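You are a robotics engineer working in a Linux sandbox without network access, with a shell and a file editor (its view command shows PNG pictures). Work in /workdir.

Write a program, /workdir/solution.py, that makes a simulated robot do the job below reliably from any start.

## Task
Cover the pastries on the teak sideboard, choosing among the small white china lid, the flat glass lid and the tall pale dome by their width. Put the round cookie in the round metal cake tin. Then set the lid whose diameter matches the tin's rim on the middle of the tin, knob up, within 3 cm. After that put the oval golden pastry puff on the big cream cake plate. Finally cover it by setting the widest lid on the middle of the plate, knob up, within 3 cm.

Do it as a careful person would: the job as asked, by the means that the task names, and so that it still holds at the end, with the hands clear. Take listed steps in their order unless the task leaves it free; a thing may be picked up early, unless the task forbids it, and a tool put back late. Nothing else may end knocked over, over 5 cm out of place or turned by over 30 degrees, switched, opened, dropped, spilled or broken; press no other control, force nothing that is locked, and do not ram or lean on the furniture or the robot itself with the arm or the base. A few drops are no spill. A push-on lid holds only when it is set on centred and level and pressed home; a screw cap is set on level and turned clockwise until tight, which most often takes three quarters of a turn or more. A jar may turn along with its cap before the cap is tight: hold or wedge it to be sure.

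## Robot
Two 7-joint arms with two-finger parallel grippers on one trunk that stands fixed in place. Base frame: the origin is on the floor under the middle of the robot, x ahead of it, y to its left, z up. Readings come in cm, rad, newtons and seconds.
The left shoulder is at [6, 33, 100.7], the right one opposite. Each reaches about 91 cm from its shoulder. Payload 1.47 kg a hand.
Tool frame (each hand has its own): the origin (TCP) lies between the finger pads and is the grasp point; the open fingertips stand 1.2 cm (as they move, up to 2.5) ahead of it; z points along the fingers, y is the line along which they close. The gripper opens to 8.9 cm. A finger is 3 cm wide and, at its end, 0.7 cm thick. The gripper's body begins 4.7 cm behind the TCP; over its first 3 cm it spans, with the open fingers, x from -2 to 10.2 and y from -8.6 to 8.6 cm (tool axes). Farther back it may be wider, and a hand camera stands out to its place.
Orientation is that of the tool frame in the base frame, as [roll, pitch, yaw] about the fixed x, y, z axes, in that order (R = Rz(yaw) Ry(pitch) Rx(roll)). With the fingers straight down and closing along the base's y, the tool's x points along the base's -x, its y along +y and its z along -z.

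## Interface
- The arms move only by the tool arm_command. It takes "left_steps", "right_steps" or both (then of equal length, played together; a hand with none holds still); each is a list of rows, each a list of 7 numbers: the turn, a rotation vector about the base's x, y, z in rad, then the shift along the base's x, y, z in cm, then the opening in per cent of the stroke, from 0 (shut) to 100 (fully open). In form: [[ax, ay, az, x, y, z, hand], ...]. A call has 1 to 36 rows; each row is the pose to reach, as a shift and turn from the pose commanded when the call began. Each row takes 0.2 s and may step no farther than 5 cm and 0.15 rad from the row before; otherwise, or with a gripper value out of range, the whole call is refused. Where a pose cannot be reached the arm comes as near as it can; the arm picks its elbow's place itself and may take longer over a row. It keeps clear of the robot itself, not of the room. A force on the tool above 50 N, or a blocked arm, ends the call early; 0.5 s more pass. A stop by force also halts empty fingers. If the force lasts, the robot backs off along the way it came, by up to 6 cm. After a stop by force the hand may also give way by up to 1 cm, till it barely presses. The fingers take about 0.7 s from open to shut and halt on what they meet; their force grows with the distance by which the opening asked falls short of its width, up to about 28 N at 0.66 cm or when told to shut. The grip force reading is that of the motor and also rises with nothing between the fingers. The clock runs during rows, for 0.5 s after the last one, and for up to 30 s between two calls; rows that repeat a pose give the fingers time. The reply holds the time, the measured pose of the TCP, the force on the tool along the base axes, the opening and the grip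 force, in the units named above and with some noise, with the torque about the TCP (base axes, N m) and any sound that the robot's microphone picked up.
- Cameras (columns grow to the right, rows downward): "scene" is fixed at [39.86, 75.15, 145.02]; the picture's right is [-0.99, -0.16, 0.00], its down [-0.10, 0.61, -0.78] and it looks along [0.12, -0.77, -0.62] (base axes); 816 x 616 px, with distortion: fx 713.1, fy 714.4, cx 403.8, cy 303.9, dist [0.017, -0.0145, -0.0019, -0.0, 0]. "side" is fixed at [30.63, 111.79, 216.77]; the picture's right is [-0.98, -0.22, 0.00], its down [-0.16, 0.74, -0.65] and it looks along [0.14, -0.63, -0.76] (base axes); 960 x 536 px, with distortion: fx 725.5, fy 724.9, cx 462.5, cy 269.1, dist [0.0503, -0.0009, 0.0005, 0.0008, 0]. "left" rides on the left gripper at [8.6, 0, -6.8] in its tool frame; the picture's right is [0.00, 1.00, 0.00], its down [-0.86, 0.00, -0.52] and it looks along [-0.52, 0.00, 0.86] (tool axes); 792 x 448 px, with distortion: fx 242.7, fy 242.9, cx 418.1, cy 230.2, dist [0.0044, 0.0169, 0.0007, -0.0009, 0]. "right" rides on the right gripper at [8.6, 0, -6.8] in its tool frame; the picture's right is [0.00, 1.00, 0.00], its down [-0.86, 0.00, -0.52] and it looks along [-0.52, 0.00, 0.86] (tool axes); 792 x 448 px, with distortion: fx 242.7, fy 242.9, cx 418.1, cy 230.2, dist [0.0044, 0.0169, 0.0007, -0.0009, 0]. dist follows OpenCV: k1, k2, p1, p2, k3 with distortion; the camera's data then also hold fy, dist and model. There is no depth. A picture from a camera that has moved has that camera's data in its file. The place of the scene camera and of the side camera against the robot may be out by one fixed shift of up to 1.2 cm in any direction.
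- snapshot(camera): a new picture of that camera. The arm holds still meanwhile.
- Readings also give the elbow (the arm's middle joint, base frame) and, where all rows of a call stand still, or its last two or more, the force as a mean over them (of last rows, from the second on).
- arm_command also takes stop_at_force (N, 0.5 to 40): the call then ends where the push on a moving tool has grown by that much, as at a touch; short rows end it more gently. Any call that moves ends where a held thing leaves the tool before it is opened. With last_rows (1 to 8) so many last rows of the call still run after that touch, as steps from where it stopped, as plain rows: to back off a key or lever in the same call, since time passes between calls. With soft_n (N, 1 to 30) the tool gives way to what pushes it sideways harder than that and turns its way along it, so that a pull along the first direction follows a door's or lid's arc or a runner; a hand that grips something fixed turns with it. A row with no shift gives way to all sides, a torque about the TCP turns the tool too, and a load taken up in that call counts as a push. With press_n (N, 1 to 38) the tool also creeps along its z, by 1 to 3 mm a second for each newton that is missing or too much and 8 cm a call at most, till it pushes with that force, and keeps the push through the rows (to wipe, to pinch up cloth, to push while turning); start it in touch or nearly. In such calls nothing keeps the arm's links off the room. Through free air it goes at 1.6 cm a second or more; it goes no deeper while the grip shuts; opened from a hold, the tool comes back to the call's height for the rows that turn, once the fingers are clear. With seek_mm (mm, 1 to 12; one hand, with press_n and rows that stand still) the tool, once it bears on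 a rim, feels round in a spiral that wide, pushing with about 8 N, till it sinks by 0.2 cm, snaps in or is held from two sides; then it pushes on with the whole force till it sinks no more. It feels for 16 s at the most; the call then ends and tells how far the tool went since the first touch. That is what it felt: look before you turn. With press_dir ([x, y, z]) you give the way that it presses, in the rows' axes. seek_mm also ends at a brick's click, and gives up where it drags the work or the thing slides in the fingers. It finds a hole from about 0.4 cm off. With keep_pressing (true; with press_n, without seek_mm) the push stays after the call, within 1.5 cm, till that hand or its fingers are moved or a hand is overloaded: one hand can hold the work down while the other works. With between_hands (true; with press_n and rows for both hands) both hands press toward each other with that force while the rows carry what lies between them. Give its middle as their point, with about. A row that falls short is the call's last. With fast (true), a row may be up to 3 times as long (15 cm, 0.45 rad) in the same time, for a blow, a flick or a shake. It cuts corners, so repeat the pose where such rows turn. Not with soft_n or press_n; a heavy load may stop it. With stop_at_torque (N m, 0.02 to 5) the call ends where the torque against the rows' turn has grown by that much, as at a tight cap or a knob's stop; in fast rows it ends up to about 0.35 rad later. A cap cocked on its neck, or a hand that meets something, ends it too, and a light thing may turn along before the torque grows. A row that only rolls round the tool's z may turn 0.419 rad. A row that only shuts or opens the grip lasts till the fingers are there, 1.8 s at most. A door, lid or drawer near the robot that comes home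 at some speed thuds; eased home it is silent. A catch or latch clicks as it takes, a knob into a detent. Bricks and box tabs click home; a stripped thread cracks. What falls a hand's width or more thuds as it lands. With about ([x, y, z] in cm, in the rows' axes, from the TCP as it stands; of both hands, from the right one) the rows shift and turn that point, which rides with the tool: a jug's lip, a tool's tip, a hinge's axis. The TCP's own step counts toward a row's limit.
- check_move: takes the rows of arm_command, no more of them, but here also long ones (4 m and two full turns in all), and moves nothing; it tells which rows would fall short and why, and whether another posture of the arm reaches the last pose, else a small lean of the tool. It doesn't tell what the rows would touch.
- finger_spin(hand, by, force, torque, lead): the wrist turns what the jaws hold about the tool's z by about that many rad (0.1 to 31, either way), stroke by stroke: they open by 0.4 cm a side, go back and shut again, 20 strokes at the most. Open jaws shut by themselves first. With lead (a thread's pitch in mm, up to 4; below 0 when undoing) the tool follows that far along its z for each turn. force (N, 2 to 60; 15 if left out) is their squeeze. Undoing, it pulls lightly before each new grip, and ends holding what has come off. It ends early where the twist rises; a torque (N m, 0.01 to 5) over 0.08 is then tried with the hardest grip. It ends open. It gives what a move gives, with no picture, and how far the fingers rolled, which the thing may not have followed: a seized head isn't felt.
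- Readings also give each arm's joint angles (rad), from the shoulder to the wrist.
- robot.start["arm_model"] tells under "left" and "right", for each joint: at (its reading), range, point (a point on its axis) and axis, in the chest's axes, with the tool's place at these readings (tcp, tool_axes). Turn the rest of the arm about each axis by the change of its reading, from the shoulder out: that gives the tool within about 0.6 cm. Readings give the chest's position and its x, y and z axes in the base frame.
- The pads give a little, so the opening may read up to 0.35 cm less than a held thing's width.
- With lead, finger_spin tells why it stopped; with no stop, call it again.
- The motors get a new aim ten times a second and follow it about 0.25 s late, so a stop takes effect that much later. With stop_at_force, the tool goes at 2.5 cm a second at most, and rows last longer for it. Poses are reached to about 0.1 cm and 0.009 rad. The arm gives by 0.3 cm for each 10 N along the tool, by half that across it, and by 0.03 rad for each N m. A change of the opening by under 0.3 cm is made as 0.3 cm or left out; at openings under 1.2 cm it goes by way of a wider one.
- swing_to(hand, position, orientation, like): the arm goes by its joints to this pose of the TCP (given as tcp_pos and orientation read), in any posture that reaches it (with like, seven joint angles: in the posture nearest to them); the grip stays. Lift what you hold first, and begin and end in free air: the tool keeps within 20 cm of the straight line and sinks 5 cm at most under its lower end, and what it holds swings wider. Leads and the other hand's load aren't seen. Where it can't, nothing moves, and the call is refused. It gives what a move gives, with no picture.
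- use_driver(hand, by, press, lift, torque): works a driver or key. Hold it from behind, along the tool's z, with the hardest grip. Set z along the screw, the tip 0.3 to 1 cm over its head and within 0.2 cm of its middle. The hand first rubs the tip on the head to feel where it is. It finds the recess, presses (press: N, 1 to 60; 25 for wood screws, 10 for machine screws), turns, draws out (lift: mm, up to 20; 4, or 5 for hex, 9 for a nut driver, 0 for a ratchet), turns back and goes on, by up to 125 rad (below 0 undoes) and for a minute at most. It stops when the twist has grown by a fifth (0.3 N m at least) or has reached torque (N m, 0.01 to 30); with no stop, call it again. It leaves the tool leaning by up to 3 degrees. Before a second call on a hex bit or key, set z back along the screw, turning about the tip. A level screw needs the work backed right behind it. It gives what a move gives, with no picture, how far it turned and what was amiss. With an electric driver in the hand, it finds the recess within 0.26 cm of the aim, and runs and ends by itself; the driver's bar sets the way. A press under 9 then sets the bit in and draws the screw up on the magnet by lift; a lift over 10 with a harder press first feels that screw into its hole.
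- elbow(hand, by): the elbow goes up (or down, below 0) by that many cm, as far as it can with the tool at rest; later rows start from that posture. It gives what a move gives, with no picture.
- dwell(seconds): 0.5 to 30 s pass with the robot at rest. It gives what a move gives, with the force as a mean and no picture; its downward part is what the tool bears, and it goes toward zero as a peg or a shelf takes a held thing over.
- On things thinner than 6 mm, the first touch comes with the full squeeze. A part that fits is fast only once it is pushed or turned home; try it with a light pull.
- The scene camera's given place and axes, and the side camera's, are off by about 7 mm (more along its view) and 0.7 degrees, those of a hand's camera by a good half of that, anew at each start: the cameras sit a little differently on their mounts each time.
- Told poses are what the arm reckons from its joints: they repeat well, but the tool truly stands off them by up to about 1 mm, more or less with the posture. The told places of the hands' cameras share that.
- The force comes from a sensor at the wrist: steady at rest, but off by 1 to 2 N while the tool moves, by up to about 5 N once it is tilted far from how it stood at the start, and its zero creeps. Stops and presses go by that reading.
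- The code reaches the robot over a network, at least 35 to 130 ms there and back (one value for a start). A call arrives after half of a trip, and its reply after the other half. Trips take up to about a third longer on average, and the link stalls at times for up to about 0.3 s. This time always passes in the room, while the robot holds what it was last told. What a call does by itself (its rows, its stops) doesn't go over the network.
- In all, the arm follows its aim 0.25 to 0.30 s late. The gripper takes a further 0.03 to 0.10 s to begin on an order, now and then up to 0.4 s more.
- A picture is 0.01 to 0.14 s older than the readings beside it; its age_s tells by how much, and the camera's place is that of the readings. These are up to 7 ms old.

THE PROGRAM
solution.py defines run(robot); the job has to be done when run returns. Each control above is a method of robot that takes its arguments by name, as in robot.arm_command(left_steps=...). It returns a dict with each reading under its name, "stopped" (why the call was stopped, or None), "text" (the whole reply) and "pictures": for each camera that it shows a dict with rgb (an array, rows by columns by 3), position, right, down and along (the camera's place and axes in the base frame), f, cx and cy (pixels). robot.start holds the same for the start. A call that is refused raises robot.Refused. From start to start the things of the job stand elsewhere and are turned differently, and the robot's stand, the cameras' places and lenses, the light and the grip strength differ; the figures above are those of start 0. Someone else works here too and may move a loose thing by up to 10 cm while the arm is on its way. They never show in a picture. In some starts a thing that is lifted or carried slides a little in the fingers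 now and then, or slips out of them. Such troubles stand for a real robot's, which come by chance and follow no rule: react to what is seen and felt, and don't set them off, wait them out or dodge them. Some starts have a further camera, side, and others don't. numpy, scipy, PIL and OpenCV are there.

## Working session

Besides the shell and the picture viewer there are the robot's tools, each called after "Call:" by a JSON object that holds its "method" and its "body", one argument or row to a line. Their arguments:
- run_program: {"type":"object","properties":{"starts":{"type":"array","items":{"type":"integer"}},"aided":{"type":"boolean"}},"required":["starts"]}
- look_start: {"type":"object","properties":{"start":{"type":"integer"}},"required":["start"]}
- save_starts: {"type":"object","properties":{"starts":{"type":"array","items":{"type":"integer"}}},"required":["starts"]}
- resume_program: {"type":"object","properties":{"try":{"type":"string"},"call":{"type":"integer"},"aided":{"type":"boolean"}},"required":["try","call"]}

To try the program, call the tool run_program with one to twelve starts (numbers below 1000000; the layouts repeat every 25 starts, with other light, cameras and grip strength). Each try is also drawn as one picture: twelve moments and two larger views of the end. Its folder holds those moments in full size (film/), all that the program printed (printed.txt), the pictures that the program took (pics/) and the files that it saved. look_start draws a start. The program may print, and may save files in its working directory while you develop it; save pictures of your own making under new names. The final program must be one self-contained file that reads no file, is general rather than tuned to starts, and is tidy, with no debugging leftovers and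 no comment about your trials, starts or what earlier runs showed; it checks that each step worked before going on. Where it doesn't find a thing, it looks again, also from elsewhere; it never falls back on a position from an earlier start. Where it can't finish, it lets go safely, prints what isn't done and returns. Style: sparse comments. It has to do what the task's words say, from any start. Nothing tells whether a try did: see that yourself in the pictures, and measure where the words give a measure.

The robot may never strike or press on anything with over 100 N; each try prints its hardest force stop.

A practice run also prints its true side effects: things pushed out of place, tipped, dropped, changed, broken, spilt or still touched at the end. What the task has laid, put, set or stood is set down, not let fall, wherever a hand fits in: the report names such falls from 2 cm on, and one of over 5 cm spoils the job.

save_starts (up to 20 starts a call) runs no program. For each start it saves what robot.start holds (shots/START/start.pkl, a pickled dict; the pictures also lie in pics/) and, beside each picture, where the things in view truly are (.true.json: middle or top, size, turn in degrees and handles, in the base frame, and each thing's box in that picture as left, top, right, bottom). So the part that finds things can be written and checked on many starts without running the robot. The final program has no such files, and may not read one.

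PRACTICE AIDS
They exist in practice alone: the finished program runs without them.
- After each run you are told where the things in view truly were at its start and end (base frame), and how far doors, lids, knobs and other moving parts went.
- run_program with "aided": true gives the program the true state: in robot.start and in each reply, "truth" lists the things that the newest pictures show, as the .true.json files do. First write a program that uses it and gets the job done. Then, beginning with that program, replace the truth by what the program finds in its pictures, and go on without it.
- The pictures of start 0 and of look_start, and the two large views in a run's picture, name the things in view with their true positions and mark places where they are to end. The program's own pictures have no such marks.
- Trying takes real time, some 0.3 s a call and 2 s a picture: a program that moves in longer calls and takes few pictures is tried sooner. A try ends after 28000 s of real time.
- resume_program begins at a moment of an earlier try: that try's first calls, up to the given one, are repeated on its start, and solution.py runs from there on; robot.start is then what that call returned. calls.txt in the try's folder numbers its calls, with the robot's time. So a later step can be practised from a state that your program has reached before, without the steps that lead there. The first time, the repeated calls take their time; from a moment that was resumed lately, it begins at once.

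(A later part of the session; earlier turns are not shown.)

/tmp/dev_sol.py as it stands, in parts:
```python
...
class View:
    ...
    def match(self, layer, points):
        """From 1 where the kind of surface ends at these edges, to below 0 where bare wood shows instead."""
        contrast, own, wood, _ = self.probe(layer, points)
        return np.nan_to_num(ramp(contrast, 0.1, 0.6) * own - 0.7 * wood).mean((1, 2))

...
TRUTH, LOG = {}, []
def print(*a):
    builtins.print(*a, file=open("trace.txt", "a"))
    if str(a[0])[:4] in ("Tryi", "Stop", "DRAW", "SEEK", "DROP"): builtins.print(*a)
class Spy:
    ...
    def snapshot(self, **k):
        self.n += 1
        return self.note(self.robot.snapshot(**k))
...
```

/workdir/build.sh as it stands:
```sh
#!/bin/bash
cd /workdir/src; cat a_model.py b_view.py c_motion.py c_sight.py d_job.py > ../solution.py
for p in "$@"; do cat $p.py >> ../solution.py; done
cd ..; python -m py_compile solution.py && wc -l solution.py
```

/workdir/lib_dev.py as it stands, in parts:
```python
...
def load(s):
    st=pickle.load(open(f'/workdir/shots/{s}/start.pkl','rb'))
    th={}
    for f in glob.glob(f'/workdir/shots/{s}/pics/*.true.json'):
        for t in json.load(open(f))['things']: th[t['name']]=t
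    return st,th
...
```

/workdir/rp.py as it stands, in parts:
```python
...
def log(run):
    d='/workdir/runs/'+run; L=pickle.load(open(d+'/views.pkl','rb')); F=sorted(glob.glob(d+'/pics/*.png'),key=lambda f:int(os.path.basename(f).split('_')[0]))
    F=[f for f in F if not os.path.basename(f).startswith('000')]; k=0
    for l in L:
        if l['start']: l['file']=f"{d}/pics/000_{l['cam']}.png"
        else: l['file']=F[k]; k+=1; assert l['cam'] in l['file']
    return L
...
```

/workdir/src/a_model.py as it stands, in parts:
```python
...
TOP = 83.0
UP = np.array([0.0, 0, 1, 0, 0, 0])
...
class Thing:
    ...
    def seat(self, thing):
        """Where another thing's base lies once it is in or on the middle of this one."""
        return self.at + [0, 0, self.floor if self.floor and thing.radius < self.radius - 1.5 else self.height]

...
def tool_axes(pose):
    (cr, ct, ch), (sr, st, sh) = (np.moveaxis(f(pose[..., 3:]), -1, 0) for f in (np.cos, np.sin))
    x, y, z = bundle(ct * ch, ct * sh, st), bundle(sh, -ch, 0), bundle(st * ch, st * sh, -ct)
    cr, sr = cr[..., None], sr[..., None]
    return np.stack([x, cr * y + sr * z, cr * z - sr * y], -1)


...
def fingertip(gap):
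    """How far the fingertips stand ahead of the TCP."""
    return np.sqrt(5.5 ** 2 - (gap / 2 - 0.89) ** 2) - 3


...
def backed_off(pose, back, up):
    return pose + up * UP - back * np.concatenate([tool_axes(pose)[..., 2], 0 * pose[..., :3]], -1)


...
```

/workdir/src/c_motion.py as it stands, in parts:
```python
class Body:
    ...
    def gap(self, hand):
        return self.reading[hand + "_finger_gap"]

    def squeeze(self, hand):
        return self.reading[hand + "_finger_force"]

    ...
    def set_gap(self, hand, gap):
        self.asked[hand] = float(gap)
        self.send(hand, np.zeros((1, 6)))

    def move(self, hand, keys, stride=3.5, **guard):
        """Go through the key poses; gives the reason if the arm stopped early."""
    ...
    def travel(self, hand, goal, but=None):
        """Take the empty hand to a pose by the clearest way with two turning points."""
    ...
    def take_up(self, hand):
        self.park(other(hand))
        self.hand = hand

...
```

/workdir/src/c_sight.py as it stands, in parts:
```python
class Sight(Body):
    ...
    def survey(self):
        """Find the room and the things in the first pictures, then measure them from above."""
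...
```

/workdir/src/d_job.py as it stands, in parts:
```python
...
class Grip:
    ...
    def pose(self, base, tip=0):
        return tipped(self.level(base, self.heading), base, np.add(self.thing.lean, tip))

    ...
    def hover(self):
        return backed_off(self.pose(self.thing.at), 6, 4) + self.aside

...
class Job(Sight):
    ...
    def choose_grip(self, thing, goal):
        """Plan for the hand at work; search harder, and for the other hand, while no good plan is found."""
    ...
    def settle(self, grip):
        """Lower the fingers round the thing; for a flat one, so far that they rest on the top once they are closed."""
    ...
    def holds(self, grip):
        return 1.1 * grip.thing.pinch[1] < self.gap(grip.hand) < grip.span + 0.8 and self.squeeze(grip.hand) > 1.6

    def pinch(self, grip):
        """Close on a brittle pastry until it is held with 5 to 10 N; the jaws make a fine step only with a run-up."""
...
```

Call:
{"method": "run_program", "body": {
  "starts": [308,402,410,109,412,423],
  "aided": true
}}

```text
start 308: the program ran to its end; ended at 188 s after 121 calls; force stops 0; side effects: none; picture: runs/030_start308/film.png
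truly, at the start (base frame, cm): cashew cookie middle [52.3, -13.9, 83.4], turned 170.0 degrees; round cake tin middle [59.0, 1.3, 86.0], turned 87.0 degrees; glass pot lid middle [79.0, 1.0, 85.2], turned -90.0 degrees; curry puff middle [50.2, -25.4, 84.3], turned 26.0 degrees; cake plate middle [63.0, 25.0, 83.9], turned -90.0 degrees; cake dome middle [72.7, -19.0, 89.5], turned -90.0 degrees; china mug lid middle [52.0, 42.0, 84.5], turned -90.0 degrees; drinking glass middle [61.0, 50.0, 88.8], turned -90.0 degrees; drinking glass middle [75.0, 42.0, 88.8], turned -90.0 degrees; big black oven door middle [48.0, -57.3, 103.1], turned to 0.0 degrees (shut 0.0, open 88.0); drinking glass middle [71.0, 50.0, 88.8], turned -90.0 degrees
truly, at the end (base frame, cm): cashew cookie middle [59.2, 1.3, 83.7], turned 169.0 degrees; round cake tin middle [59.0, 1.3, 86.0], turned 87.0 degrees; glass pot lid middle [59.0, 1.3, 91.2], turned -93.0 degrees; curry puff middle [63.3, 25.0, 85.1], turned 65.0 degrees; cake plate middle [63.0, 25.0, 83.9], turned -90.0 degrees; cake dome middle [63.3, 24.8, 90.5], turned -89.0 degrees; big black oven door middle [48.0, -57.3, 103.1], turned to 0.0 degrees (shut 0.0, open 88.0); pink towel middle [56.4, -61.0, 117.3], its own corners [[45.9, -28.8, 103.7], [47.1, -95.9, 104.9], [77.2, -93.2, 113.3], [77.1, -29.3, 113.0]], 69% lying open; back blind slat middle [87.0, 2.2, 145.5], turned to 0.0 degrees (shut -2.0, open 70.0); back blind slat middle [87.0, 9.9, 145.5], turned to 0.0 degrees (shut -2.0, open 70.0)
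truly, parts that move: big black oven door turns from 0 (shut) to 88 (open) degrees: 0 at the start, 0 to 0 on the way, 0 at the end; back blind slat turns from -2 (shut) to 70 (open) degrees: 0 at the start, 0 to 0 on the way, 0 at the end; back blind slat turns from -2 (shut) to 70 (open) degrees: 0 at the start, 0 to 0 on the way, 0 at the end; teak sideboard eighth door turns from 0 (shut) to 100 (open) degrees: 0 at the start, 0 to 0 on the way, 0 at the end; back blind slat turns from -2 (shut) to 70 (open) degrees: 0 at the start, 0 to 0 on the way, 0 at the end; back blind slat turns from -2 (shut) to 70 (open) degrees: 0 at the start, 0 to 0 on the way, 0 at the end

start 402: the program ran to its end; ended at 247 s after 148 calls; force stops 0; side effects: none; picture: runs/030_start402/film.png
truly, at the start (base frame, cm): cashew cookie middle [59.6, -13.8, 83.4], turned 41.0 degrees; round cake tin middle [64.0, 0.0, 86.0], turned -90.0 degrees; glass pot lid middle [84.0, 1.0, 85.2], turned -90.0 degrees; curry puff middle [57.9, -24.6, 84.3], turned -164.0 degrees; cake plate middle [68.0, 25.0, 83.9], turned -90.0 degrees; cake dome middle [77.7, -19.0, 89.5], turned -90.0 degrees; china mug lid middle [57.0, 42.0, 84.5], turned -90.0 degrees
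truly, at the end (base frame, cm): cashew cookie middle [64.0, 0.1, 83.7], turned 41.0 degrees; round cake tin middle [64.0, 0.0, 86.0], turned -90.0 degrees; glass pot lid middle [64.0, 0.1, 91.2], turned -88.0 degrees; curry puff middle [67.6, 25.1, 85.1], turned -102.0 degrees; cake plate middle [68.0, 25.0, 83.9], turned -90.0 degrees; cake dome middle [67.4, 24.9, 90.5], turned -90.0 degrees; big black oven door middle [53.0, -57.4, 103.1], turned to 0.0 degrees (shut 0.0, open 88.0); pink towel middle [61.4, -61.0, 117.3], its own corners [[50.9, -28.8, 103.7], [52.0, -95.9, 104.9], [82.2, -93.3, 113.3], [82.1, -29.3, 113.0]], 69% lying open; back blind slat middle [92.0, 9.9, 145.5], turned to 0.0 degrees (shut -2.0, open 70.0); back blind slat middle [92.0, 2.2, 145.5], turned to 0.0 degrees (shut -2.0, open 70.0)
truly, parts that move: big black oven door turns from 0 (shut) to 88 (open) degrees: 0 at the start, 0 to 0 on the way, 0 at the end; back blind slat turns from -2 (shut) to 70 (open) degrees: 0 at the start, 0 to 0 on the way, 0 at the end; back blind slat turns from -2 (shut) to 70 (open) degrees: 0 at the start, 0 to 0 on the way, 0 at the end; back blind slat turns from -2 (shut) to 70 (open) degrees: 0 at the start, 0 to 0 on the way, 0 at the end; teak sideboard eighth door turns from 0 (shut) to 100 (open) degrees: 0 at the start, 0 to 0 on the way, 0 at the end

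start 410: the program ran to its end; ended at 293 s after 184 calls; force stops 0; side effects: fresh cookie was dropped, not set down; cashew cookie was let fall 7 cm into its place; picture: runs/030_start410/film.png
truly, at the start (base frame, cm): cashew cookie middle [28.6, -43.6, 83.4], turned 121.0 degrees; round cake tin middle [45.3, -38.2, 86.0], turned -135.0 degrees; glass pot lid middle [60.1, -51.6, 85.2], turned -135.0 degrees; curry puff middle [22.4, -50.3, 84.3], turned 108.0 degrees; cake plate middle [65.8, -23.3, 83.9], turned -135.0 degrees; cake dome middle [41.6, -61.3, 89.5], turned -135.0 degrees; back blind slat middle [55.8, -67.2, 145.5], turned to 0.0 degrees (shut -2.0, open 70.0); back blind slat middle [50.4, -72.6, 145.5], turned to 0.0 degrees (shut -2.0, open 70.0); back blind slat middle [61.2, -61.8, 145.5], turned to 0.0 degrees (shut -2.0, open 70.0); back blind slat middle [45.0, -78.0, 145.5], turned to 0.0 degrees (shut -2.0, open 70.0); back blind slat middle [66.6, -56.4, 145.5], turned to 0.0 degrees (shut -2.0, open 70.0); china mug lid middle [70.0, -3.5, 84.5], turned -135.0 degrees; back blind slat middle [39.6, -83.4, 145.5], turned to 0.0 degrees (shut -2.0, open 70.0)
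truly, at the end (base frame, cm): cashew cookie middle [45.6, -38.3, 83.7], turned -155.0 degrees; round cake tin middle [45.3, -38.2, 86.0], turned -135.0 degrees; glass pot lid middle [45.5, -38.2, 91.2], turned -145.0 degrees; curry puff middle [65.9, -23.3, 85.1], turned 167.0 degrees; cake plate middle [65.8, -23.3, 83.9], turned -135.0 degrees; cake dome middle [65.9, -23.2, 90.5], turned -98.0 degrees; back blind slat middle [66.6, -56.4, 145.5], turned to 0.0 degrees (shut -2.0, open 70.0); back blind slat middle [72.1, -51.0, 145.5], turned to 0.0 degrees (shut -2.0, open 70.0); back blind slat middle [61.2, -61.8, 145.5], turned to 0.0 degrees (shut -2.0, open 70.0)
truly, parts that move: back blind slat turns from -2 (shut) to 70 (open) degrees: 0 at the start, 0 to 0 on the way, 0 at the end; back blind slat turns from -2 (shut) to 70 (open) degrees: 0 at the start, 0 to 0 on the way, 0 at the end; back blind slat turns from -2 (shut) to 70 (open) degrees: 0 at the start, 0 to 0 on the way, 0 at the end; back blind slat turns from -2 (shut) to 70 (open) degrees: 0 at the start, 0 to 0 on the way, 0 at the end; back blind slat turns from -2 (shut) to 70 (open) degrees: 0 at the start, 0 to 0 on the way, 0 at the end; back blind slat turns from -2 (shut) to 70 (open) degrees: 0 at the start, 0 to 0 on the way, 0 at the end; back blind slat turns from -2 (shut) to 70 (open) degrees: 0 at the start, 0 to 0 on the way, 0 at the end; back blind slat turns from -2 (shut) to 70 (open) degrees: 0 at the start, 0 to 0 on the way, 0 at the end
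Trying again: the cookie slipped out
Trying again: the cookie slipped out
Trying again: the cookie slipped out

start 109: the program ran to its end; ended at 190 s after 122 calls; force stops 0; side effects: none; picture: runs/030_start109/film.png
truly, at the start (base frame, cm): cashew cookie middle [44.0, -22.6, 83.4], turned 88.0 degrees; round cake tin middle [54.0, -5.0, 86.0], turned -90.0 degrees; glass pot lid middle [74.0, -4.0, 85.2], turned -90.0 degrees; curry puff middle [52.7, -22.8, 84.3], turned 109.0 degrees; cake plate middle [58.0, 20.0, 83.9], turned -90.0 degrees; cake dome middle [67.7, -24.0, 89.5], turned -90.0 degrees; china mug lid middle [47.0, 37.0, 84.5], turned -90.0 degrees
truly, at the end (base frame, cm): cashew cookie middle [53.9, -4.9, 83.7], turned 85.0 degrees; round cake tin middle [54.0, -5.0, 86.0], turned -90.0 degrees; glass pot lid middle [53.9, -5.0, 91.2], turned -90.0 degrees; curry puff middle [58.1, 20.0, 85.1], turned 111.0 degrees; cake plate middle [58.0, 20.0, 83.9], turned -90.0 degrees; cake dome middle [58.0, 20.1, 90.5], turned -90.0 degrees; big black oven door middle [43.0, -62.4, 103.1], turned to 0.0 degrees (shut 0.0, open 88.0); pink towel middle [51.4, -66.0, 117.3], its own corners [[40.9, -33.8, 103.7], [42.0, -100.9, 104.9], [72.2, -98.2, 113.3], [72.1, -34.3, 113.0]], 69% lying open; back blind slat middle [82.0, -2.8, 145.5], turned to 0.0 degrees (shut -2.0, open 70.0); back blind slat middle [82.0, 4.9, 145.5], turned to 0.0 degrees (shut -2.0, open 70.0)
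truly, parts that move: big black oven door turns from 0 (shut) to 88 (open) degrees: 0 at the start, 0 to 0 on the way, 0 at the end; back blind slat turns from -2 (shut) to 70 (open) degrees: 0 at the start, 0 to 0 on the way, 0 at the end; back blind slat turns from -2 (shut) to 70 (open) degrees: 0 at the start, 0 to 0 on the way, 0 at the end; teak sideboard eighth door turns from 0 (shut) to 100 (open) degrees: 0 at the start, 0 to 0 on the way, 0 at the end; back blind slat turns from -2 (shut) to 70 (open) degrees: 0 at the start, 0 to 0 on the way, 0 at the end; back blind slat turns from -2 (shut) to 70 (open) degrees: 0 at the start, 0 to 0 on the way, 0 at the end; back blind slat turns from -2 (shut) to 70 (open) degrees: 0 at the start, 0 to 0 on the way, 0 at the end
Trying again: the place for the cookie is out of reach

start 412: the program ran to its end; ended at 181 s after 113 calls; force stops 0; side effects: none; picture: runs/030_start412/film.png
truly, at the start (base frame, cm): cashew cookie middle [55.9, -22.0, 83.4], turned -104.0 degrees; round cake tin middle [59.0, -5.0, 86.0], turned -90.0 degrees; glass pot lid middle [79.0, -4.0, 85.2], turned -90.0 degrees; curry puff middle [49.3, -25.7, 84.3], turned -80.0 degrees; cake plate middle [63.0, 20.0, 83.9], turned -90.0 degrees; cake dome middle [72.7, -24.0, 89.5], turned -90.0 degrees; china mug lid middle [52.0, 37.0, 84.5], turned -90.0 degrees
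truly, at the end (base frame, cm): cashew cookie middle [58.7, -4.7, 83.7], turned -103.0 degrees; round cake tin middle [59.0, -5.0, 86.0], turned -90.0 degrees; glass pot lid middle [59.1, -4.8, 91.2], turned -88.0 degrees; curry puff middle [63.2, 20.0, 85.1], turned -88.0 degrees; cake plate middle [63.0, 20.0, 83.9], turned -90.0 degrees; cake dome middle [63.3, 20.0, 90.5], turned -92.0 degrees; big black oven door middle [48.0, -62.4, 103.1], turned to 0.0 degrees (shut 0.0, open 88.0); pink towel middle [56.4, -66.0, 117.3], its own corners [[45.9, -33.8, 103.7], [47.0, -100.9, 104.9], [77.2, -98.2, 113.3], [77.1, -34.3, 113.0]], 69% lying open; back blind slat middle [87.0, -2.8, 145.5], turned to 0.0 degrees (shut -2.0, open 70.0); back blind slat middle [87.0, 4.9, 145.5], turned to 0.0 degrees (shut -2.0, open 70.0)
truly, parts that move: big black oven door turns from 0 (shut) to 88 (open) degrees: 0 at the start, 0 to 0 on the way, 0 at the end; back blind slat turns from -2 (shut) to 70 (open) degrees: 0 at the start, 0 to 0 on the way, 0 at the end; back blind slat turns from -2 (shut) to 70 (open) degrees: 0 at the start, 0 to 0 on the way, 0 at the end; teak sideboard eighth door turns from 0 (shut) to 100 (open) degrees: 0 at the start, 0 to 0 on the way, 0 at the end
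Trying again: the puff slipped out

start 423: the program ran to its end; ended at 204 s after 140 calls; force stops 0; side effects: none; picture: runs/030_start423/film.png
truly, at the start (base frame, cm): cashew cookie middle [49.4, -11.3, 83.4], turned 24.0 degrees; round cake tin middle [59.0, 5.0, 86.0], turned -90.0 degrees; glass pot lid middle [79.0, 6.0, 85.2], turned -90.0 degrees; curry puff middle [58.4, -18.5, 84.3], turned 75.0 degrees; cake plate middle [63.0, 30.0, 83.9], turned -90.0 degrees; cake dome middle [72.7, -14.0, 89.5], turned -90.0 degrees; china mug lid middle [52.0, 47.0, 84.5], turned -90.0 degrees; big black oven door middle [48.0, -52.4, 103.1], turned to 0.0 degrees (shut 0.0, open 88.0); drinking glass middle [61.0, 55.0, 88.8], turned -90.0 degrees
truly, at the end (base frame, cm): cashew cookie middle [59.1, 4.9, 83.7], turned 11.0 degrees; round cake tin middle [59.0, 5.0, 86.0], turned -90.0 degrees; glass pot lid middle [59.0, 5.1, 91.2], turned -104.0 degrees; curry puff middle [63.2, 29.7, 85.1], turned 90.0 degrees; cake plate middle [63.0, 30.0, 83.9], turned -90.0 degrees; cake dome middle [63.3, 29.9, 90.5], turned -84.0 degrees; big black oven door middle [48.0, -52.4, 103.1], turned to 0.0 degrees (shut 0.0, open 88.0); pink towel middle [56.4, -56.0, 117.3], its own corners [[46.3, -24.1, 103.6], [47.1, -90.9, 104.9], [77.2, -88.2, 113.3], [77.1, -24.3, 113.0]], 68% lying open; back blind slat middle [87.0, 7.2, 145.5], turned to 0.0 degrees (shut -2.0, open 70.0); back blind slat middle [87.0, 14.9, 145.5], turned to 0.0 degrees (shut -2.0, open 70.0)
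truly, parts that move: big black oven door turns from 0 (shut) to 88 (open) degrees: 0 at the start, 0 to 0 on the way, 0 at the end; teak sideboard eighth door turns from 0 (shut) to 100 (open) degrees: 0 at the start, 0 to 0 on the way, 0 at the end; back blind slat turns from -2 (shut) to 70 (open) degrees: 0 at the start, 0 to 0 on the way, 0 at the end; back blind slat turns from -2 (shut) to 70 (open) degrees: 0 at the start, 0 to 0 on the way, 0 at the end; back blind slat turns from -2 (shut) to 70 (open) degrees: 0 at the start, 0 to 0 on the way, 0 at the end; back blind slat turns from -2 (shut) to 70 (open) degrees: 0 at the start, 0 to 0 on the way, 0 at the end
Trying again: stopped in row 2 (left hand): the held thing left the tool; the commanded pose is now the measured one
```

```bash
cd /workdir; sed -n '1,/CHOSE glass/p' runs/030_start410/trace.txt | grep -E '^#|FIT cookie|^Try|CHOSE' | sed 's/the force on the tool changed.*/TOUCH/; s/the commanded.*//; s/ cpu.*//; s/lean \[0. 0.\]//;s/yaw 0//' | cut -c1-150 | sed -n 6,110p
```

```text
#4 20.2 r n20 [ 30.43 -45.91  95.09] [   0.   25. -182.] F[0.0, -0.1, -0.2] gap 6.48 0.1N  
   FIT cookie v1 #6 0.83 (was 0.81) [ 28.39 -43.48  83.  ]   moved 0.5 err 0.3 tilt 0
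#7 25.8 r n3 [ 28.99 -43.43  88.53] [   0.   25. -182.] F[-0.2, 0.1, 0.2] gap 6.48 0.0N  
   FIT cookie v1 #8 0.74 (was 0.74) [ 28.53 -43.54  83.  ]   moved 0.2 err 0.1 tilt 0
#9 27.8 r n6 [ 28.29 -43.57  86.5 ] [  -0.   25. -182.] F[0.1, -0.2, 0.0] gap 6.48 0.1N  
#10 29.9 r n8 [ 28.25 -43.62  85.47] [  -0.   25. -181.] F[-0.1, 0.4, 0.5] gap 6.48 0.0N in row 8 (right hand): TOUCH
#11 30.8 r n1 [ 28.21 -43.54  85.55] [   0.   25. -181.] F[0.1, 0.3, -0.1] gap 6.48 0.0N  
   FIT cookie v1 #13 0.62 (was 0.62) [ 28.61 -43.7   83.  ]   moved 0.2 err 0.1 tilt 0
#14 33.7 r n1 [ 28.29 -43.57  85.71] [   0.   25. -181.] F[1.2, 1.1, 2.7] gap 5.0 0.0N  
#15 34.7 r n1 [ 28.25 -43.58  85.74] [   0.   25. -182.] F[1.3, -0.4, 2.7] gap 4.84 4.7N  
#16 35.8 r n1 [ 28.23 -43.56  85.63] [   0.   25. -182.] F[0.3, 0.3, 0.0] gap 5.6 0.0N  
#17 36.8 r n1 [ 28.29 -43.61  85.76] [   0.   25. -182.] F[0.4, 0.4, 3.2] gap 4.84 8.0N  
#18 37.9 r n2 [ 28.13 -43.54  86.61] [  -0.   25. -182.] F[0.1, -0.2, 0.0] gap 4.84 7.8N  
#19 39.4 r n5 [ 29.52 -45.45  88.28] [  -0.   25. -182.] F[0.2, -0.1, 0.0] gap 4.48 0.0N in row 5 (right hand): the held thing left the tool; 
Trying again: the cookie slipped out
#20 40.4 r n1 [ 29.52 -45.46  88.29] [  -0.   25. -182.] F[0.2, 0.2, -0.1] gap 5.88 0.1N  
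#21 41.7 r n3 [ 31.62 -45.5   97.84] [  -0.   25. -181.] F[0.0, 0.2, -0.1] gap 5.88 0.1N  
   FIT cookie v2 #23 0.92 (was 0.91) [ 29.66 -45.26  83.  ]   moved 2.6 err 0.2 tilt 0
CHOSE cookie r56!
CHOSE cookie r41!
#24 52.0 r n3 [ 30.15 -45.01  95.13] [  -0.   23. -175.] F[0.3, 0.1, -0.2] gap 6.48 0.1N  
   FIT cookie v1 #26 0.86 (was 0.85) [ 29.64 -45.32  83.  ]   moved 0.1 err 0.2 tilt 0
#27 57.2 r n2 [ 30.08 -45.16  88.52] [  -0.   23. -175.] F[-0.1, -0.2, 0.1] gap 6.48 0.0N  
   FIT cookie v1 #28 0.72 (was 0.71) [ 29.85 -45.29  83.  ]   moved 0.2 err 0.1 tilt 0
#29 59.2 r n6 [ 29.47 -45.36  86.5 ] [  -0.   23. -175.] F[-0.2, 0.2, -0.4] gap 6.48 0.1N  
#30 61.3 r n8 [ 29.55 -45.36  85.44] [  -0.   23. -175.] F[0.1, 0.2, -0.1] gap 6.48 0.1N in row 8 (right hand): TOUCH
#31 62.1 r n1 [ 29.53 -45.33  85.55] [  -0.   23. -175.] F[0.2, 0.2, -0.2] gap 6.48 0.1N  
   FIT cookie v1 #33 0.59 (was 0.54) [ 29.78 -45.44  83.  ]   moved 0.2 err 0.1 tilt 0
#34 65.2 r n1 [ 29.6  -45.35  85.7 ] [   0.   23. -175.] F[-0.5, 0.8, 3.8] gap 5.0 0.2N  
#35 66.2 r n1 [ 29.62 -45.29  85.73] [   0.   24. -175.] F[-0.5, 2.4, 4.1] gap 4.89 5.4N  
#36 67.5 r n3 [ 29.43 -45.4   86.59] [   0.   23. -175.] F[0.3, -0.1, -0.2] gap 4.89 5.0N  
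#37 68.3 r n1 [ 29.53 -45.28  86.79] [   0.   23. -175.] F[0.1, 0.2, 0.3] gap 4.89 5.6N  
#38 70.5 r n10 [ 29.82 -42.93  86.82] [   0.   24. -180.] F[0.1, 0.3, -0.1] gap 4.61 0.1N in row 9 (right hand): the held thing left the tool; 
Trying again: the cookie slipped out
#39 71.5 r n1 [ 29.83 -42.94  86.82] [   0.   24. -180.] F[0.1, -0.1, 0.0] gap 5.92 0.0N  
#40 72.8 r n3 [ 31.76 -42.93  96.38] [   0.   23. -180.] F[0.2, -0.1, -0.3] gap 5.92 0.0N  
   FIT cookie v2 #42 0.90 (was 0.26) [ 29.76 -43.62  83.  ]   moved 1.4 err 0.2 tilt 0
CHOSE cookie r58!
#43 79.2 r n3 [ 31.05 -43.2   95.27] [   0.   23. -183.] F[0.2, -0.3, 0.0] gap 6.52 0.1N  
   FIT cookie v1 #45 0.87 (was 0.86) [ 29.65 -43.67  83.  ]   moved 0.1 err 0.3 tilt 0
#46 84.4 r n2 [ 30.06 -43.67  88.53] [  -0.   23. -183.] F[0.4, 0.4, -0.5] gap 6.52 0.1N  
   FIT cookie v1 #47 0.74 (was 0.73) [ 29.76 -43.69  83.  ]   moved 0.1 err 0.2 tilt 0
#48 86.5 r n6 [ 29.42 -43.73  86.45] [  -0.   23. -183.] F[0.4, 0.2, 0.0] gap 6.52 0.0N  
#49 88.6 r n8 [ 29.45 -43.71  85.44] [   0.   23. -183.] F[0.3, 0.0, 0.2] gap 6.52 0.1N in row 8 (right hand): TOUCH
#50 89.4 r n1 [ 29.42 -43.7   85.55] [   0.   23. -183.] F[0.2, 0.1, -0.3] gap 6.52 0.0N  
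   FIT cookie v1 #52 0.66 (was 0.67) [ 29.8  -43.83  83.  ]   moved 0.1 err 0.1 tilt 0
#53 92.2 r n1 [ 29.46 -43.71  85.72] [   0.   23. -183.] F[0.6, 0.2, 1.4] gap 4.91 0.0N  
#54 93.8 r n1 [ 29.44 -43.67  85.74] [   0.   23. -183.] F[1.2, 0.7, 2.1] gap 4.84 3.9N  
#55 94.8 r n1 [ 29.44 -43.7   85.61] [   0.   23. -183.] F[0.2, 0.0, -0.2] gap 5.6 0.1N  
#56 95.9 r n1 [ 29.5  -43.71  85.72] [  -0.   23. -183.] F[0.4, -0.1, 2.9] gap 4.84 7.5N  
#57 97.1 r n3 [ 29.29 -43.62  86.58] [  -0.   23. -183.] F[0.3, 0.2, -0.6] gap 4.84 7.6N  
#58 98.8 r n5 [ 29.45 -45.6   88.32] [   0.   23. -183.] F[0.3, 0.1, -0.5] gap 4.84 7.4N  
#59 102.8 r n18 [ 45.59 -38.51  93.31] [  0.  23. -86.] F[-0.2, 0.4, -0.2] gap 4.48 0.1N in row 18 (right hand): the held thing left the tool; 
Trying again: the cookie slipped out
#60 103.8 r n1 [ 45.59 -38.54  93.28] [  0.  23. -86.] F[0.3, 0.0, -0.2] gap 5.88 0.0N  
#61 105.0 r n3 [ 45.46 -36.56 103.  ] [  0.  23. -86.] F[-0.1, 0.4, -0.2] gap 5.88 0.1N  
   FIT cookie v2 #63 1.04 (was 0.10) [ 43.1  -38.94  83.3 ]   moved 7.8 err 0.2 tilt 0
CHOSE cookie r14
#64 113.8 r n16 [ 43.7  -38.95  95.59] [-0. -2. 15.] F[0.0, 0.1, -0.3] gap 6.48 0.0N  
   FIT cookie v1 #66 0.70 (was 0.65) [ 42.85 -38.56  83.3 ]   moved 0.5 err 0.3 tilt 0
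#67 119.6 r n3 [ 42.96 -38.46  88.62] [-0. -3. 15.] F[0.0, 0.1, -0.2] gap 6.48 0.0N  
   FIT cookie v1 #68 0.74 (was 0.73) [ 42.97 -38.73  83.3 ]   moved 0.2 err 0.1 tilt 0
#69 121.7 r n6 [ 43.17 -38.76  86.37] [-0. -2. 15.] F[0.1, 0.2, -0.1] gap 6.48 0.0N  
#70 123.9 r n8 [ 43.03 -38.74  85.36] [-0. -2. 15.] F[0.0, 0.3, 0.0] gap 6.48 0.4N in row 8 (right hand): TOUCH
#71 124.8 r n1 [ 43.01 -38.74  85.48] [-0. -2. 15.] F[0.0, 0.4, 0.0] gap 6.48 0.0N  
   FIT cookie v1 #73 0.62 (was 0.61) [ 42.95 -38.79  83.3 ]   moved 0.1 err 0.1 tilt 0
#74 128.2 r n1 [ 43.07 -38.71  85.62] [ 0. -2. 15.] F[0.1, 0.7, 2.5] gap 5.0 0.4N  
#75 129.8 r n1 [ 43.09 -38.71  85.65] [-0. -2. 15.] F[0.4, 0.9, 3.6] gap 4.96 16.0N  
#76 131.6 r n3 [ 42.99 -38.71  86.48] [-0. -2. 15.] F[0.0, 0.1, -0.4] gap 4.96 9.2N  
#77 133.2 r n5 [ 43.05 -38.71  88.3 ] [ 0. -2. 14.] F[0.0, 0.2, -0.3] gap 4.96 9.5N  
#78 136.2 r n11 [ 45.67 -38.26  92.91] [ 0. -2. 14.] F[0.0, 0.1, -0.3] gap 4.96 8.6N  
#81 139.4 r n11 [ 45.69 -38.29  87.41] [ 0. -2. 14.] F[0.1, 0.4, -0.3] gap 4.96 9.0N  
#82 141.7 r n8 [ 45.65 -38.29  86.13] [ 0. -2. 14.] F[-0.2, 0.2, -0.4] gap 4.96 9.5N  
#83 144.0 r n22 [ 45.66 -38.28  85.68] [ 0. -2. 14.] F[0.1, 0.1, -0.1] gap 4.96 16.3N in row 9 (right hand): TOUCH
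#84 145.1 r n1 [ 45.65 -38.28  85.67] [ 0. -2. 14.] F[0.0, 0.1, 0.0] gap 5.92 0.2N  
#85 146.3 r n3 [ 45.84 -38.21  95.64] [-0. -2. 14.] F[0.1, 0.2, -0.5] gap 5.92 0.0N  
   FIT cookie v2 #87 0.88 (was 0.88) [ 45.77 -38.37  83.3 ] yaw -0  moved 0.2 err 0.2 tilt 0
CHOSE glass lid r29
```

```bash
cd /workdir; cat > around.sh <<'EOF'
#!/bin/bash
# lines round each retry
grep -E '^#|^Try|CHOSE|^PLAN    |^Stop' runs/$1/trace.txt | sed 's/the force on the tool changed.*/TOUCH/; s/the commanded.*//' | cut -c1-150 | grep -B${2:-7} -A${3:-2} -E '^Try|^Stop'
EOF
chmod +x around.sh; for r in 109 412 423; do echo == $r; ./around.sh 030_start$r 9 4; done
```

```text
== 109
#11 26.4 l n8 [ 43.98 -22.61  85.06] [ -0.   2. -41.] F[-0.2, 0.4, 0.7] gap 6.51 0.6N in row 8 (left hand): TOUCH
#12 27.2 l n1 [ 43.96 -22.6   85.18] [ -0.   3. -41.] F[-0.1, -0.1, -0.2] gap 6.47 0.0N  
#15 30.1 l n1 [ 44.04 -22.57  85.35] [ -0.   3. -41.] F[1.2, 0.5, 2.4] gap 5.03 1.7N  
#16 31.2 l n1 [ 43.96 -22.49  85.22] [ -0.   3. -41.] F[-0.2, 0.1, 0.0] gap 5.92 0.0N  
#17 32.3 l n1 [ 43.99 -22.52  85.36] [ -0.   3. -41.] F[0.8, 0.4, 2.4] gap 4.96 3.9N  
#18 33.4 l n1 [ 43.95 -22.62  85.23] [ -0.   3. -41.] F[-0.3, 0.1, 0.1] gap 5.81 0.1N  
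#19 34.7 l n1 [ 43.91 -22.58  85.37] [  0.   3. -41.] F[0.2, 0.1, 2.0] gap 4.96 8.5N  
#20 36.0 l n3 [ 44.03 -22.55  86.27] [  0.   3. -41.] F[0.2, 0.2, -0.1] gap 4.96 8.6N  
#21 38.2 l n7 [ 46.43 -27.05  87.85] [ -0.   2. -40.] F[-0.1, 0.0, -0.2] gap 4.96 8.6N  
Trying again: the place for the cookie is out of reach
#22 40.8 l n9 [ 44.02 -22.7   87.07] [ -0.   3. -40.] F[-0.1, 0.1, -0.2] gap 4.96 9.3N  
#23 41.6 l n1 [ 44.01 -22.74  86.94] [ -0.   2. -40.] F[-0.2, 0.1, -0.2] gap 4.96 9.1N  
#24 43.9 l n8 [ 44.01 -22.73  85.58] [ -0.   2. -40.] F[-0.1, 0.2, -0.1] gap 4.96 8.6N  
#25 46.1 l n20 [ 44.02 -22.74  85.36] [ -0.   2. -40.] F[0.0, -0.1, 0.3] gap 4.96 8.8N in row 8 (left hand): TOUCH
== 412
#48 88.3 l n1 [58.47 -4.81 94.32] [ 0. 47. -6.] F[-0.5, 0.6, 0.1] gap 5.58 0.1N  
#49 89.8 l n3 [ 54.85  -4.41 102.77] [ 0. 47. -6.] F[-0.5, 0.5, -0.2] gap 5.58 0.0N  
CHOSE puff l10
#52 94.7 l n12 [ 52.63 -22.06  95.71] [  3.  22. -88.] F[0.1, 0.1, -0.1] gap 5.58 0.0N  
#55 99.9 l n3 [ 49.05 -24.46  88.93] [  3.  22. -88.] F[0.0, 0.0, -0.1] gap 5.58 0.1N  
#57 102.2 l n7 [ 49.33 -25.    86.09] [  3.  21. -87.] F[0.1, 0.0, 0.1] gap 5.58 0.1N  
#60 104.5 l n1 [ 49.31 -25.02  86.1 ] [  3.  21. -87.] F[0.0, 0.1, -0.1] gap 3.86 0.2N  
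#61 105.3 l n1 [ 49.32 -25.02  86.12] [  3.  21. -87.] F[0.1, 0.3, 0.2] gap 3.63 10.1N  
#62 106.5 l n3 [ 49.31 -25.12  86.86] [  3.  22. -88.] F[0.0, -0.1, -0.4] gap 3.51 1.0N in row 3 (left hand): the held thing left the tool; 
Trying again: the puff slipped out
#63 107.6 l n1 [ 49.35 -25.1   86.87] [  3.  22. -88.] F[0.1, 0.1, -0.1] gap 4.8 0.0N  
#64 109.0 l n3 [ 48.98 -23.29  96.4 ] [  3.  22. -88.] F[0.1, 0.0, -0.3] gap 4.8 0.1N  
PLAN    binds miss 0.04 @ 9 of 20
CHOSE puff l9
== 423
#70 110.4 l n3 [ 49.66 -12.15  95.22] [-3. 28. -0.] F[-0.5, -1.5, -0.1] gap 7.56 0.0N  
CHOSE puff l7
#73 116.4 l n17 [ 51.69 -11.24  95.89] [ -3.  -6. 107.] F[-0.2, -0.5, -0.2] gap 5.43 0.0N  
#76 120.9 l n3 [ 52.21 -12.05  88.9 ] [ -4.  -7. 107.] F[-0.2, -0.3, -0.1] gap 5.43 0.0N  
#78 123.2 l n7 [ 52.49 -12.47  85.93] [ -3.  -7. 107.] F[-0.1, -0.2, -0.1] gap 5.43 0.1N  
#81 125.4 l n1 [ 52.49 -12.48  85.96] [ -3.  -7. 107.] F[-0.2, -0.2, -0.3] gap 3.84 0.1N  
#82 126.3 l n1 [ 52.49 -12.48  85.98] [ -3.  -7. 107.] F[-0.3, -0.2, -0.1] gap 3.57 8.5N  
#83 127.2 l n2 [ 52.52 -12.54  86.54] [ -3.  -7. 108.] F[-0.3, 0.1, -0.5] gap 3.65 2.8N in row 2 (left hand): the held thing left the tool; 
#84 128.3 l n1 [ 52.54 -12.51  86.49] [ -3.  -7. 108.] F[-0.3, -0.3, -0.5] gap 3.53 9.8N  
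Trying again: stopped in row 2 (left hand): the held thing left the tool; 
#85 129.2 l n1 [ 52.45 -12.48  87.74] [ -3.  -7. 107.] F[-0.2, -0.2, -0.3] gap 3.53 9.0N  
#86 130.0 l n1 [ 52.49 -12.5   87.8 ] [ -3.  -7. 107.] F[-0.3, -0.4, -0.7] gap 3.53 9.5N  
#87 132.4 l n9 [ 52.46 -12.48  86.33] [ -3.  -7. 107.] F[-0.1, -0.1, -0.8] gap 3.53 9.5N  
#88 134.2 l n20 [ 52.47 -12.5   86.16] [ -3.  -7. 107.] F[-0.2, -0.4, 0.0] gap 3.53 9.1N in row 6 (left hand): TOUCH
```

```bash
cd /workdir; grep -E '^PLAN|FIT cookie' runs/030_start109/trace.txt | head -12 | cut -c1-200; python - <<'EOF'
import glob,re
for f in sorted(glob.glob('runs/030*/trace.txt')):
    cur=None; out=[]; prev=None
    for l in open(f):
        if l.startswith('CHOSE'): cur=l.split()[1]
        m=re.match(r'#(\d+) \S+ . n(\d+) \[(.*?)\] \[(.*?)\] F\[(.*?)\] gap (\S+) (\S+)N(.*)',l)
        if m and cur in('cookie','puff'):
            z=float(m[3].split()[2]); F=[float(x) for x in m[5].split(',')]
            if 'changed by' in m[8] and prev and prev[0]>2: out.append(f"{cur} {prev[0]}->{m[7]}N z{z} tilt {m[4].split()[1]} {m[8][:10]}")
            prev=float(m[7]),m[6]
    print(f[5:18],*out,sep=' | ')
# cookie grips: tilt, gap, outcome
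for f in sorted(glob.glob('runs/*/trace.txt')):
    if f[5:8]<'014' or f[5:8] in('018','019'): continue
    cur=None; out=[]; held=None
    for l in open(f):
        if l.startswith('CHOSE') or l.startswith('PLAN ') and 'binds' not in l: cur=l.split()[1]
        m=re.match(r'#(\d+) \S+ . n(\d+) \[(.*?)\] \[(.*?)\] F\[(.*?)\] gap (\S+) (\S+)N(.*)',l)
        if m and cur=='cookie':
            if int(m[2])>1 and float(m[7])>2 and not held: held=f"t{m[4].split()[1]} g{m[6]} {m[7]}N"
            if held and float(m[7])<1.5: out.append(held+(' SLIP' if 'left the' in l else '')); held=None
    if any(abs(float(o.split()[0][1:]))>8 or 'SLIP' in o for o in out): print(f[5:-10],*out,sep=' | ')
EOF
```

```text
   FIT cookie v3 #0 1.25 (was 0.00) [ 43.9  -22.54  83.  ] yaw 0 lean [0. 0.] moved 0.0 err 0.1 tilt 0 cpu 0.2
   FIT cookie v1 #4 0.82 (was 0.82) [ 43.84 -22.46  83.  ] yaw 0 lean [0. 0.] moved 0.1 err 0.2 tilt 0 cpu 0.0
PLAN cookie left cost 16.5 hd -40 tilt 2 roll 0 swing 2 shy 0.0 short 0.0 aside [-0.24  0.46] span 4.9 skew -40 V [2.5 4.4 2.5 4.6] H [-0.  5.  6.  6.  6.  6.  7.  7.  7.  7.] cpu 0.34
   FIT cookie v1 #7 0.76 (was 0.75) [ 43.65 -22.43  83.  ] yaw 0 lean [0. 0.] moved 0.2 err 0.4 tilt 0 cpu 0.0
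   FIT cookie v1 #9 0.70 (was 0.67) [ 44.07 -22.64  83.  ] yaw 0 lean [0. 0.] moved 0.5 err 0.1 tilt 0 cpu 0.0
   FIT cookie v1 #14 0.69 (was 0.69) [ 44.13 -22.67  83.  ] yaw 0 lean [0. 0.] moved 0.1 err 0.2 tilt 0 cpu 0.0
   FIT cookie v2 #29 1.12 (was 1.10) [ 43.69 -22.56  83.  ] yaw 0 lean [0. 0.] moved 0.5 err 0.4 tilt 0 cpu 0.2
PLAN cookie left cost 20.1 hd -175 tilt 6 roll 0 swing 23 shy 0.0 short 0.0 aside [0.34 1.35] span 4.9 skew 5 V [2.4 4.5 3.4 5.6] H [5. 5. 6. 6. 6. 6. 7. 7. 7. 7.] cpu 0.36
PLAN cookie right cost 52.4 hd -112 tilt 18 roll 0 swing 3 shy 0.0 short 0.0 aside [-4.8   1.28] span 4.9 skew 68 V [2.4 4.5 3.4 5.6] H [5. 5. 6. 6. 6. 6. 7. 7. 7. 7.] cpu 0.40
PLAN    binds s2:1.4@3/b29 s8:0.9@4/b1 s9:0.8@17/b15 miss 0.03 @ 1 of 20
PLAN cookie left cost 19.5 hd 15 tilt -6 roll 0 swing 1 shy 0.0 short 0.0 aside [0.12 0.66] span 4.9 skew 15 V [2.4 4.5 3.4 5.6] H [5. 5. 6. 6. 6. 6. 7. 7. 7. 7.] cpu 1.14
   FIT cookie v1 #32 0.74 (was 0.71) [ 44.07 -22.55  83.  ] yaw 0 lean [0. 0.] moved 0.4 err 0.2 tilt 0 cpu 0.0
030_start109/ | cookie 8.6->8.8N z85.36 tilt 2.  in row 8  | cookie 10.0->20.0N z85.73 tilt -5.  in row 10 | puff 6.1->6.3N z86.97 tilt 20.  in row 12
030_start308/ | cookie 7.7->18.4N z85.64 tilt 1.  in row 11 | puff 6.1->5.7N z85.59 tilt -25.  in row 9  | puff 6.5->6.2N z86.74 tilt 5.  in row 13
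030_start402/ | cookie 9.6->19.5N z85.75 tilt -6.  in row 10 | puff 6.2->5.5N z85.57 tilt 49.  in row 10 | puff 6.1->5.6N z86.83 tilt -4.  in row 13
030_start410/ | cookie 9.5->16.3N z85.68 tilt -2.  in row 9  | puff 5.7->5.6N z86.01 tilt 38.  in row 7  | puff 4.9->4.7N z87.02 tilt 26.  in row 11
030_start412/ | cookie 6.0->6.0N z86.19 tilt -17.  in row 5  | puff 6.7->6.8N z86.96 tilt 25.  in row 13
030_start423/ | cookie 6.1->5.8N z85.67 tilt 1.  in row 9  | puff 5.9->5.1N z85.85 tilt 28.  in row 8  | puff 9.5->9.1N z86.16 tilt -7.  in row 6  | puff 5.1->5.5N z86.72 tilt -7.  in row 13
014_start10 | t27. g4.84 4.8N
014_start35 | t26. g4.84 5.0N
014_start44 | t19. g5.0 10.2N
016_start115 | t11. g4.97 10.5N
026_start310 | t26. g4.84 6.3N
026_start315 | t9. g4.97 10.4N
028_start109 | t-16. g4.74 10.2N SLIP | t-16. g4.85 6.9N SLIP | t5. g4.88 7.6N
028_start219 | t17. g5.0 11.1N
028_start410 | t25. g4.91 8.1N SLIP | t26. g4.89 6.2N
030_start410 | t25. g4.84 7.8N SLIP | t23. g4.89 5.0N SLIP | t23. g4.84 7.6N SLIP | t-2. g4.96 9.2N
030_start412 | t-17. g4.84 6.0N
```

```bash
cd /workdir; cat > ckg.py <<'EOF'
import glob,re,pickle,sys
from rp import *
for f in sorted(glob.glob('runs/*/trace.txt')):
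    if f[5:8]<sys.argv[1] or f[5:8] in('018','019'): continue
    try: L=pickle.load(open(f.replace('trace.txt','views.pkl'),'rb'))
    except Exception: continue
    cur=None; held=None; last=None
    for l in open(f):
        if l.startswith('CHOSE') or l.startswith('PLAN ') and 'binds' not in l: cur=l.split()[1]
        m=re.match(r'#(\d+) (\S+) . n(\d+) \[(.*?)\] \[(.*?)\] F\[(.*?)\] gap (\S+) (\S+)N(.*)',l)
        if m and cur=='cookie':
            if int(m[3])>1 and float(m[8])>2 and not held:
                n=int(last[1]); v=[x for x in L if x['n']<n and x['truth'].get('cashew cookie')]
                if not v: break
                t=v[-1]['truth']['cashew cookie']; p=np.r_[np.array(last[4].split(),float),np.radians(np.array(last[5].split(),float))]
                T=tool_axes(p); s=np.sign(p[4]); corner=p[:3]+T@[-1.5*s,0,fingertip(float(last[7]))]; h=np.array([np.cos(p[5]),np.sin(p[5]),0])
                held=f"tilt {np.degrees(p[4]):4.0f} gap {last[7]} {last[8]}N in {s*(np.array(t['centre'])-corner)@h:5.2f} side {(np.array(t['centre'])-corner)@T[:,1]:5.2f} z {corner[2]:.2f} yaw {(t['yaw']-np.degrees(p[5]))%30:.0f}"; t0=float(last[2]); tl=abs(p[4])
            if held and float(m[8])<1.5:
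                if tl>.13 or 'left the' in l: print(f[5:-10],held,f"{float(m[2])-t0:.1f}s",'SLIP' if 'left the' in l else '')
                held=None
            last=m
EOF
python - 014 < ckg.py
```

```text
014_start10 tilt   26 gap 4.84 4.6N in  0.24 side -0.18 z 83.02 yaw 3 12.4s 
014_start35 tilt   26 gap 4.84 5.5N in  0.30 side  0.13 z 83.05 yaw 3 13.4s 
014_start44 tilt   19 gap 5.0 10.9N in  0.21 side -0.05 z 83.07 yaw 15 13.3s 
016_start101 tilt   -8 gap 4.83 5.4N in  0.57 side  0.01 z 83.01 yaw 29 13.3s 
016_start115 tilt   12 gap 4.97 10.7N in  0.29 side -0.09 z 83.02 yaw 8 12.9s 
026_start310 tilt   26 gap 4.84 6.3N in  0.04 side -0.11 z 83.04 yaw 1 12.0s 
026_start315 tilt    9 gap 4.97 9.9N in  0.51 side -0.07 z 82.98 yaw 10 11.5s 
028_start109 tilt  -16 gap 4.74 10.2N in  0.46 side  0.09 z 83.38 yaw 23 2.6s SLIP
028_start109 tilt  -16 gap 4.85 7.1N in  0.45 side  0.06 z 83.04 yaw 3 5.3s SLIP
028_start219 tilt   17 gap 5.0 10.9N in  0.41 side -0.06 z 83.05 yaw 15 12.8s 
028_start410 tilt   24 gap 4.91 8.4N in  0.27 side -0.15 z 83.06 yaw 7 4.6s SLIP
028_start410 tilt   25 gap 4.89 6.1N in  0.18 side -0.09 z 83.06 yaw 5 13.6s 
030_start410 tilt   25 gap 4.84 8.0N in  0.09 side  0.02 z 83.06 yaw 3 2.6s SLIP
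030_start410 tilt   24 gap 4.89 5.4N in  0.28 side -0.13 z 83.04 yaw 24 4.3s SLIP
030_start410 tilt   23 gap 4.84 7.5N in  0.08 side -0.07 z 83.03 yaw 1 6.9s SLIP
030_start412 tilt  -17 gap 4.84 7.2N in  0.10 side  0.12 z 83.09 yaw 29 14.4s 
```

```bash
cd /workdir; cat > src/exp6.py <<'EOF'


def do(self):
    self.survey(); ck = self.things[0]; hand = self.hand; self.take_up(hand)
    grip, _ = self.choose_grip(ck, self.things[2].seat(ck))
    def true():
        self.robot.snapshot(camera=hand); return TRUTH["cashew cookie"]
    self.asked[hand] = 6.5; self.travel(hand, grip.hover()); home = ck.at.copy()
    for off in OFFS:
        t = true(); ck.at = np.r_[t["centre"][:2], TOP]; c = ck.at.copy()
        h = np.array([np.cos(grip.heading), np.sin(grip.heading), 0]) * np.sign(grip.tilt)
        ck.at = c - off * h
        self.asked[hand] = 6.5; self.move(hand, backed_off(grip.pose(ck.at), 2, 1)); self.settle(grip); self.held = grip; self.pinch(grip)
        p0 = self.pose(hand); out = f"RES off {off} tilt {np.degrees(p0[4]):.0f} gap {self.gap(hand)} {self.squeeze(hand)}N:"; t0 = self.reading["time"]
        for k in range(7):
            p = grip.pose(home) + 1.0 * UP; p[:2] += (k % 2) * np.array([0.8, -1.0])
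            self.move(hand, [p] * 2, stride=0.2)
            t = true(); rel = np.array(t["centre"]) - self.pose(hand)[:3] - (c + [0, 0, 0.4] - p0[:3])
            out += f" | {self.reading['time'] - t0:.0f}s x{rel @ h:.1f} z{rel[2]:.1f} a{t['tilt']} {self.squeeze(hand):.0f}N"
            if not self.holds(grip): out += " SLIP"; break
        builtins.print(out)
        self.move(hand, grip.pose(home) + 0.2 * UP, stride=0.5); self.set_gap(hand, 6.5); self.held = None; self.move(hand, backed_off(self.pose(hand), 2, 1))
Job.do = do
OFFS = [0, 0, -0.3, -0.3, -0.15, 0.15, 0.3, -0.5, -0.7]
NO_SIDE = True
EOF
./build.sh dev exp6
```

```text
1261 solution.py
```

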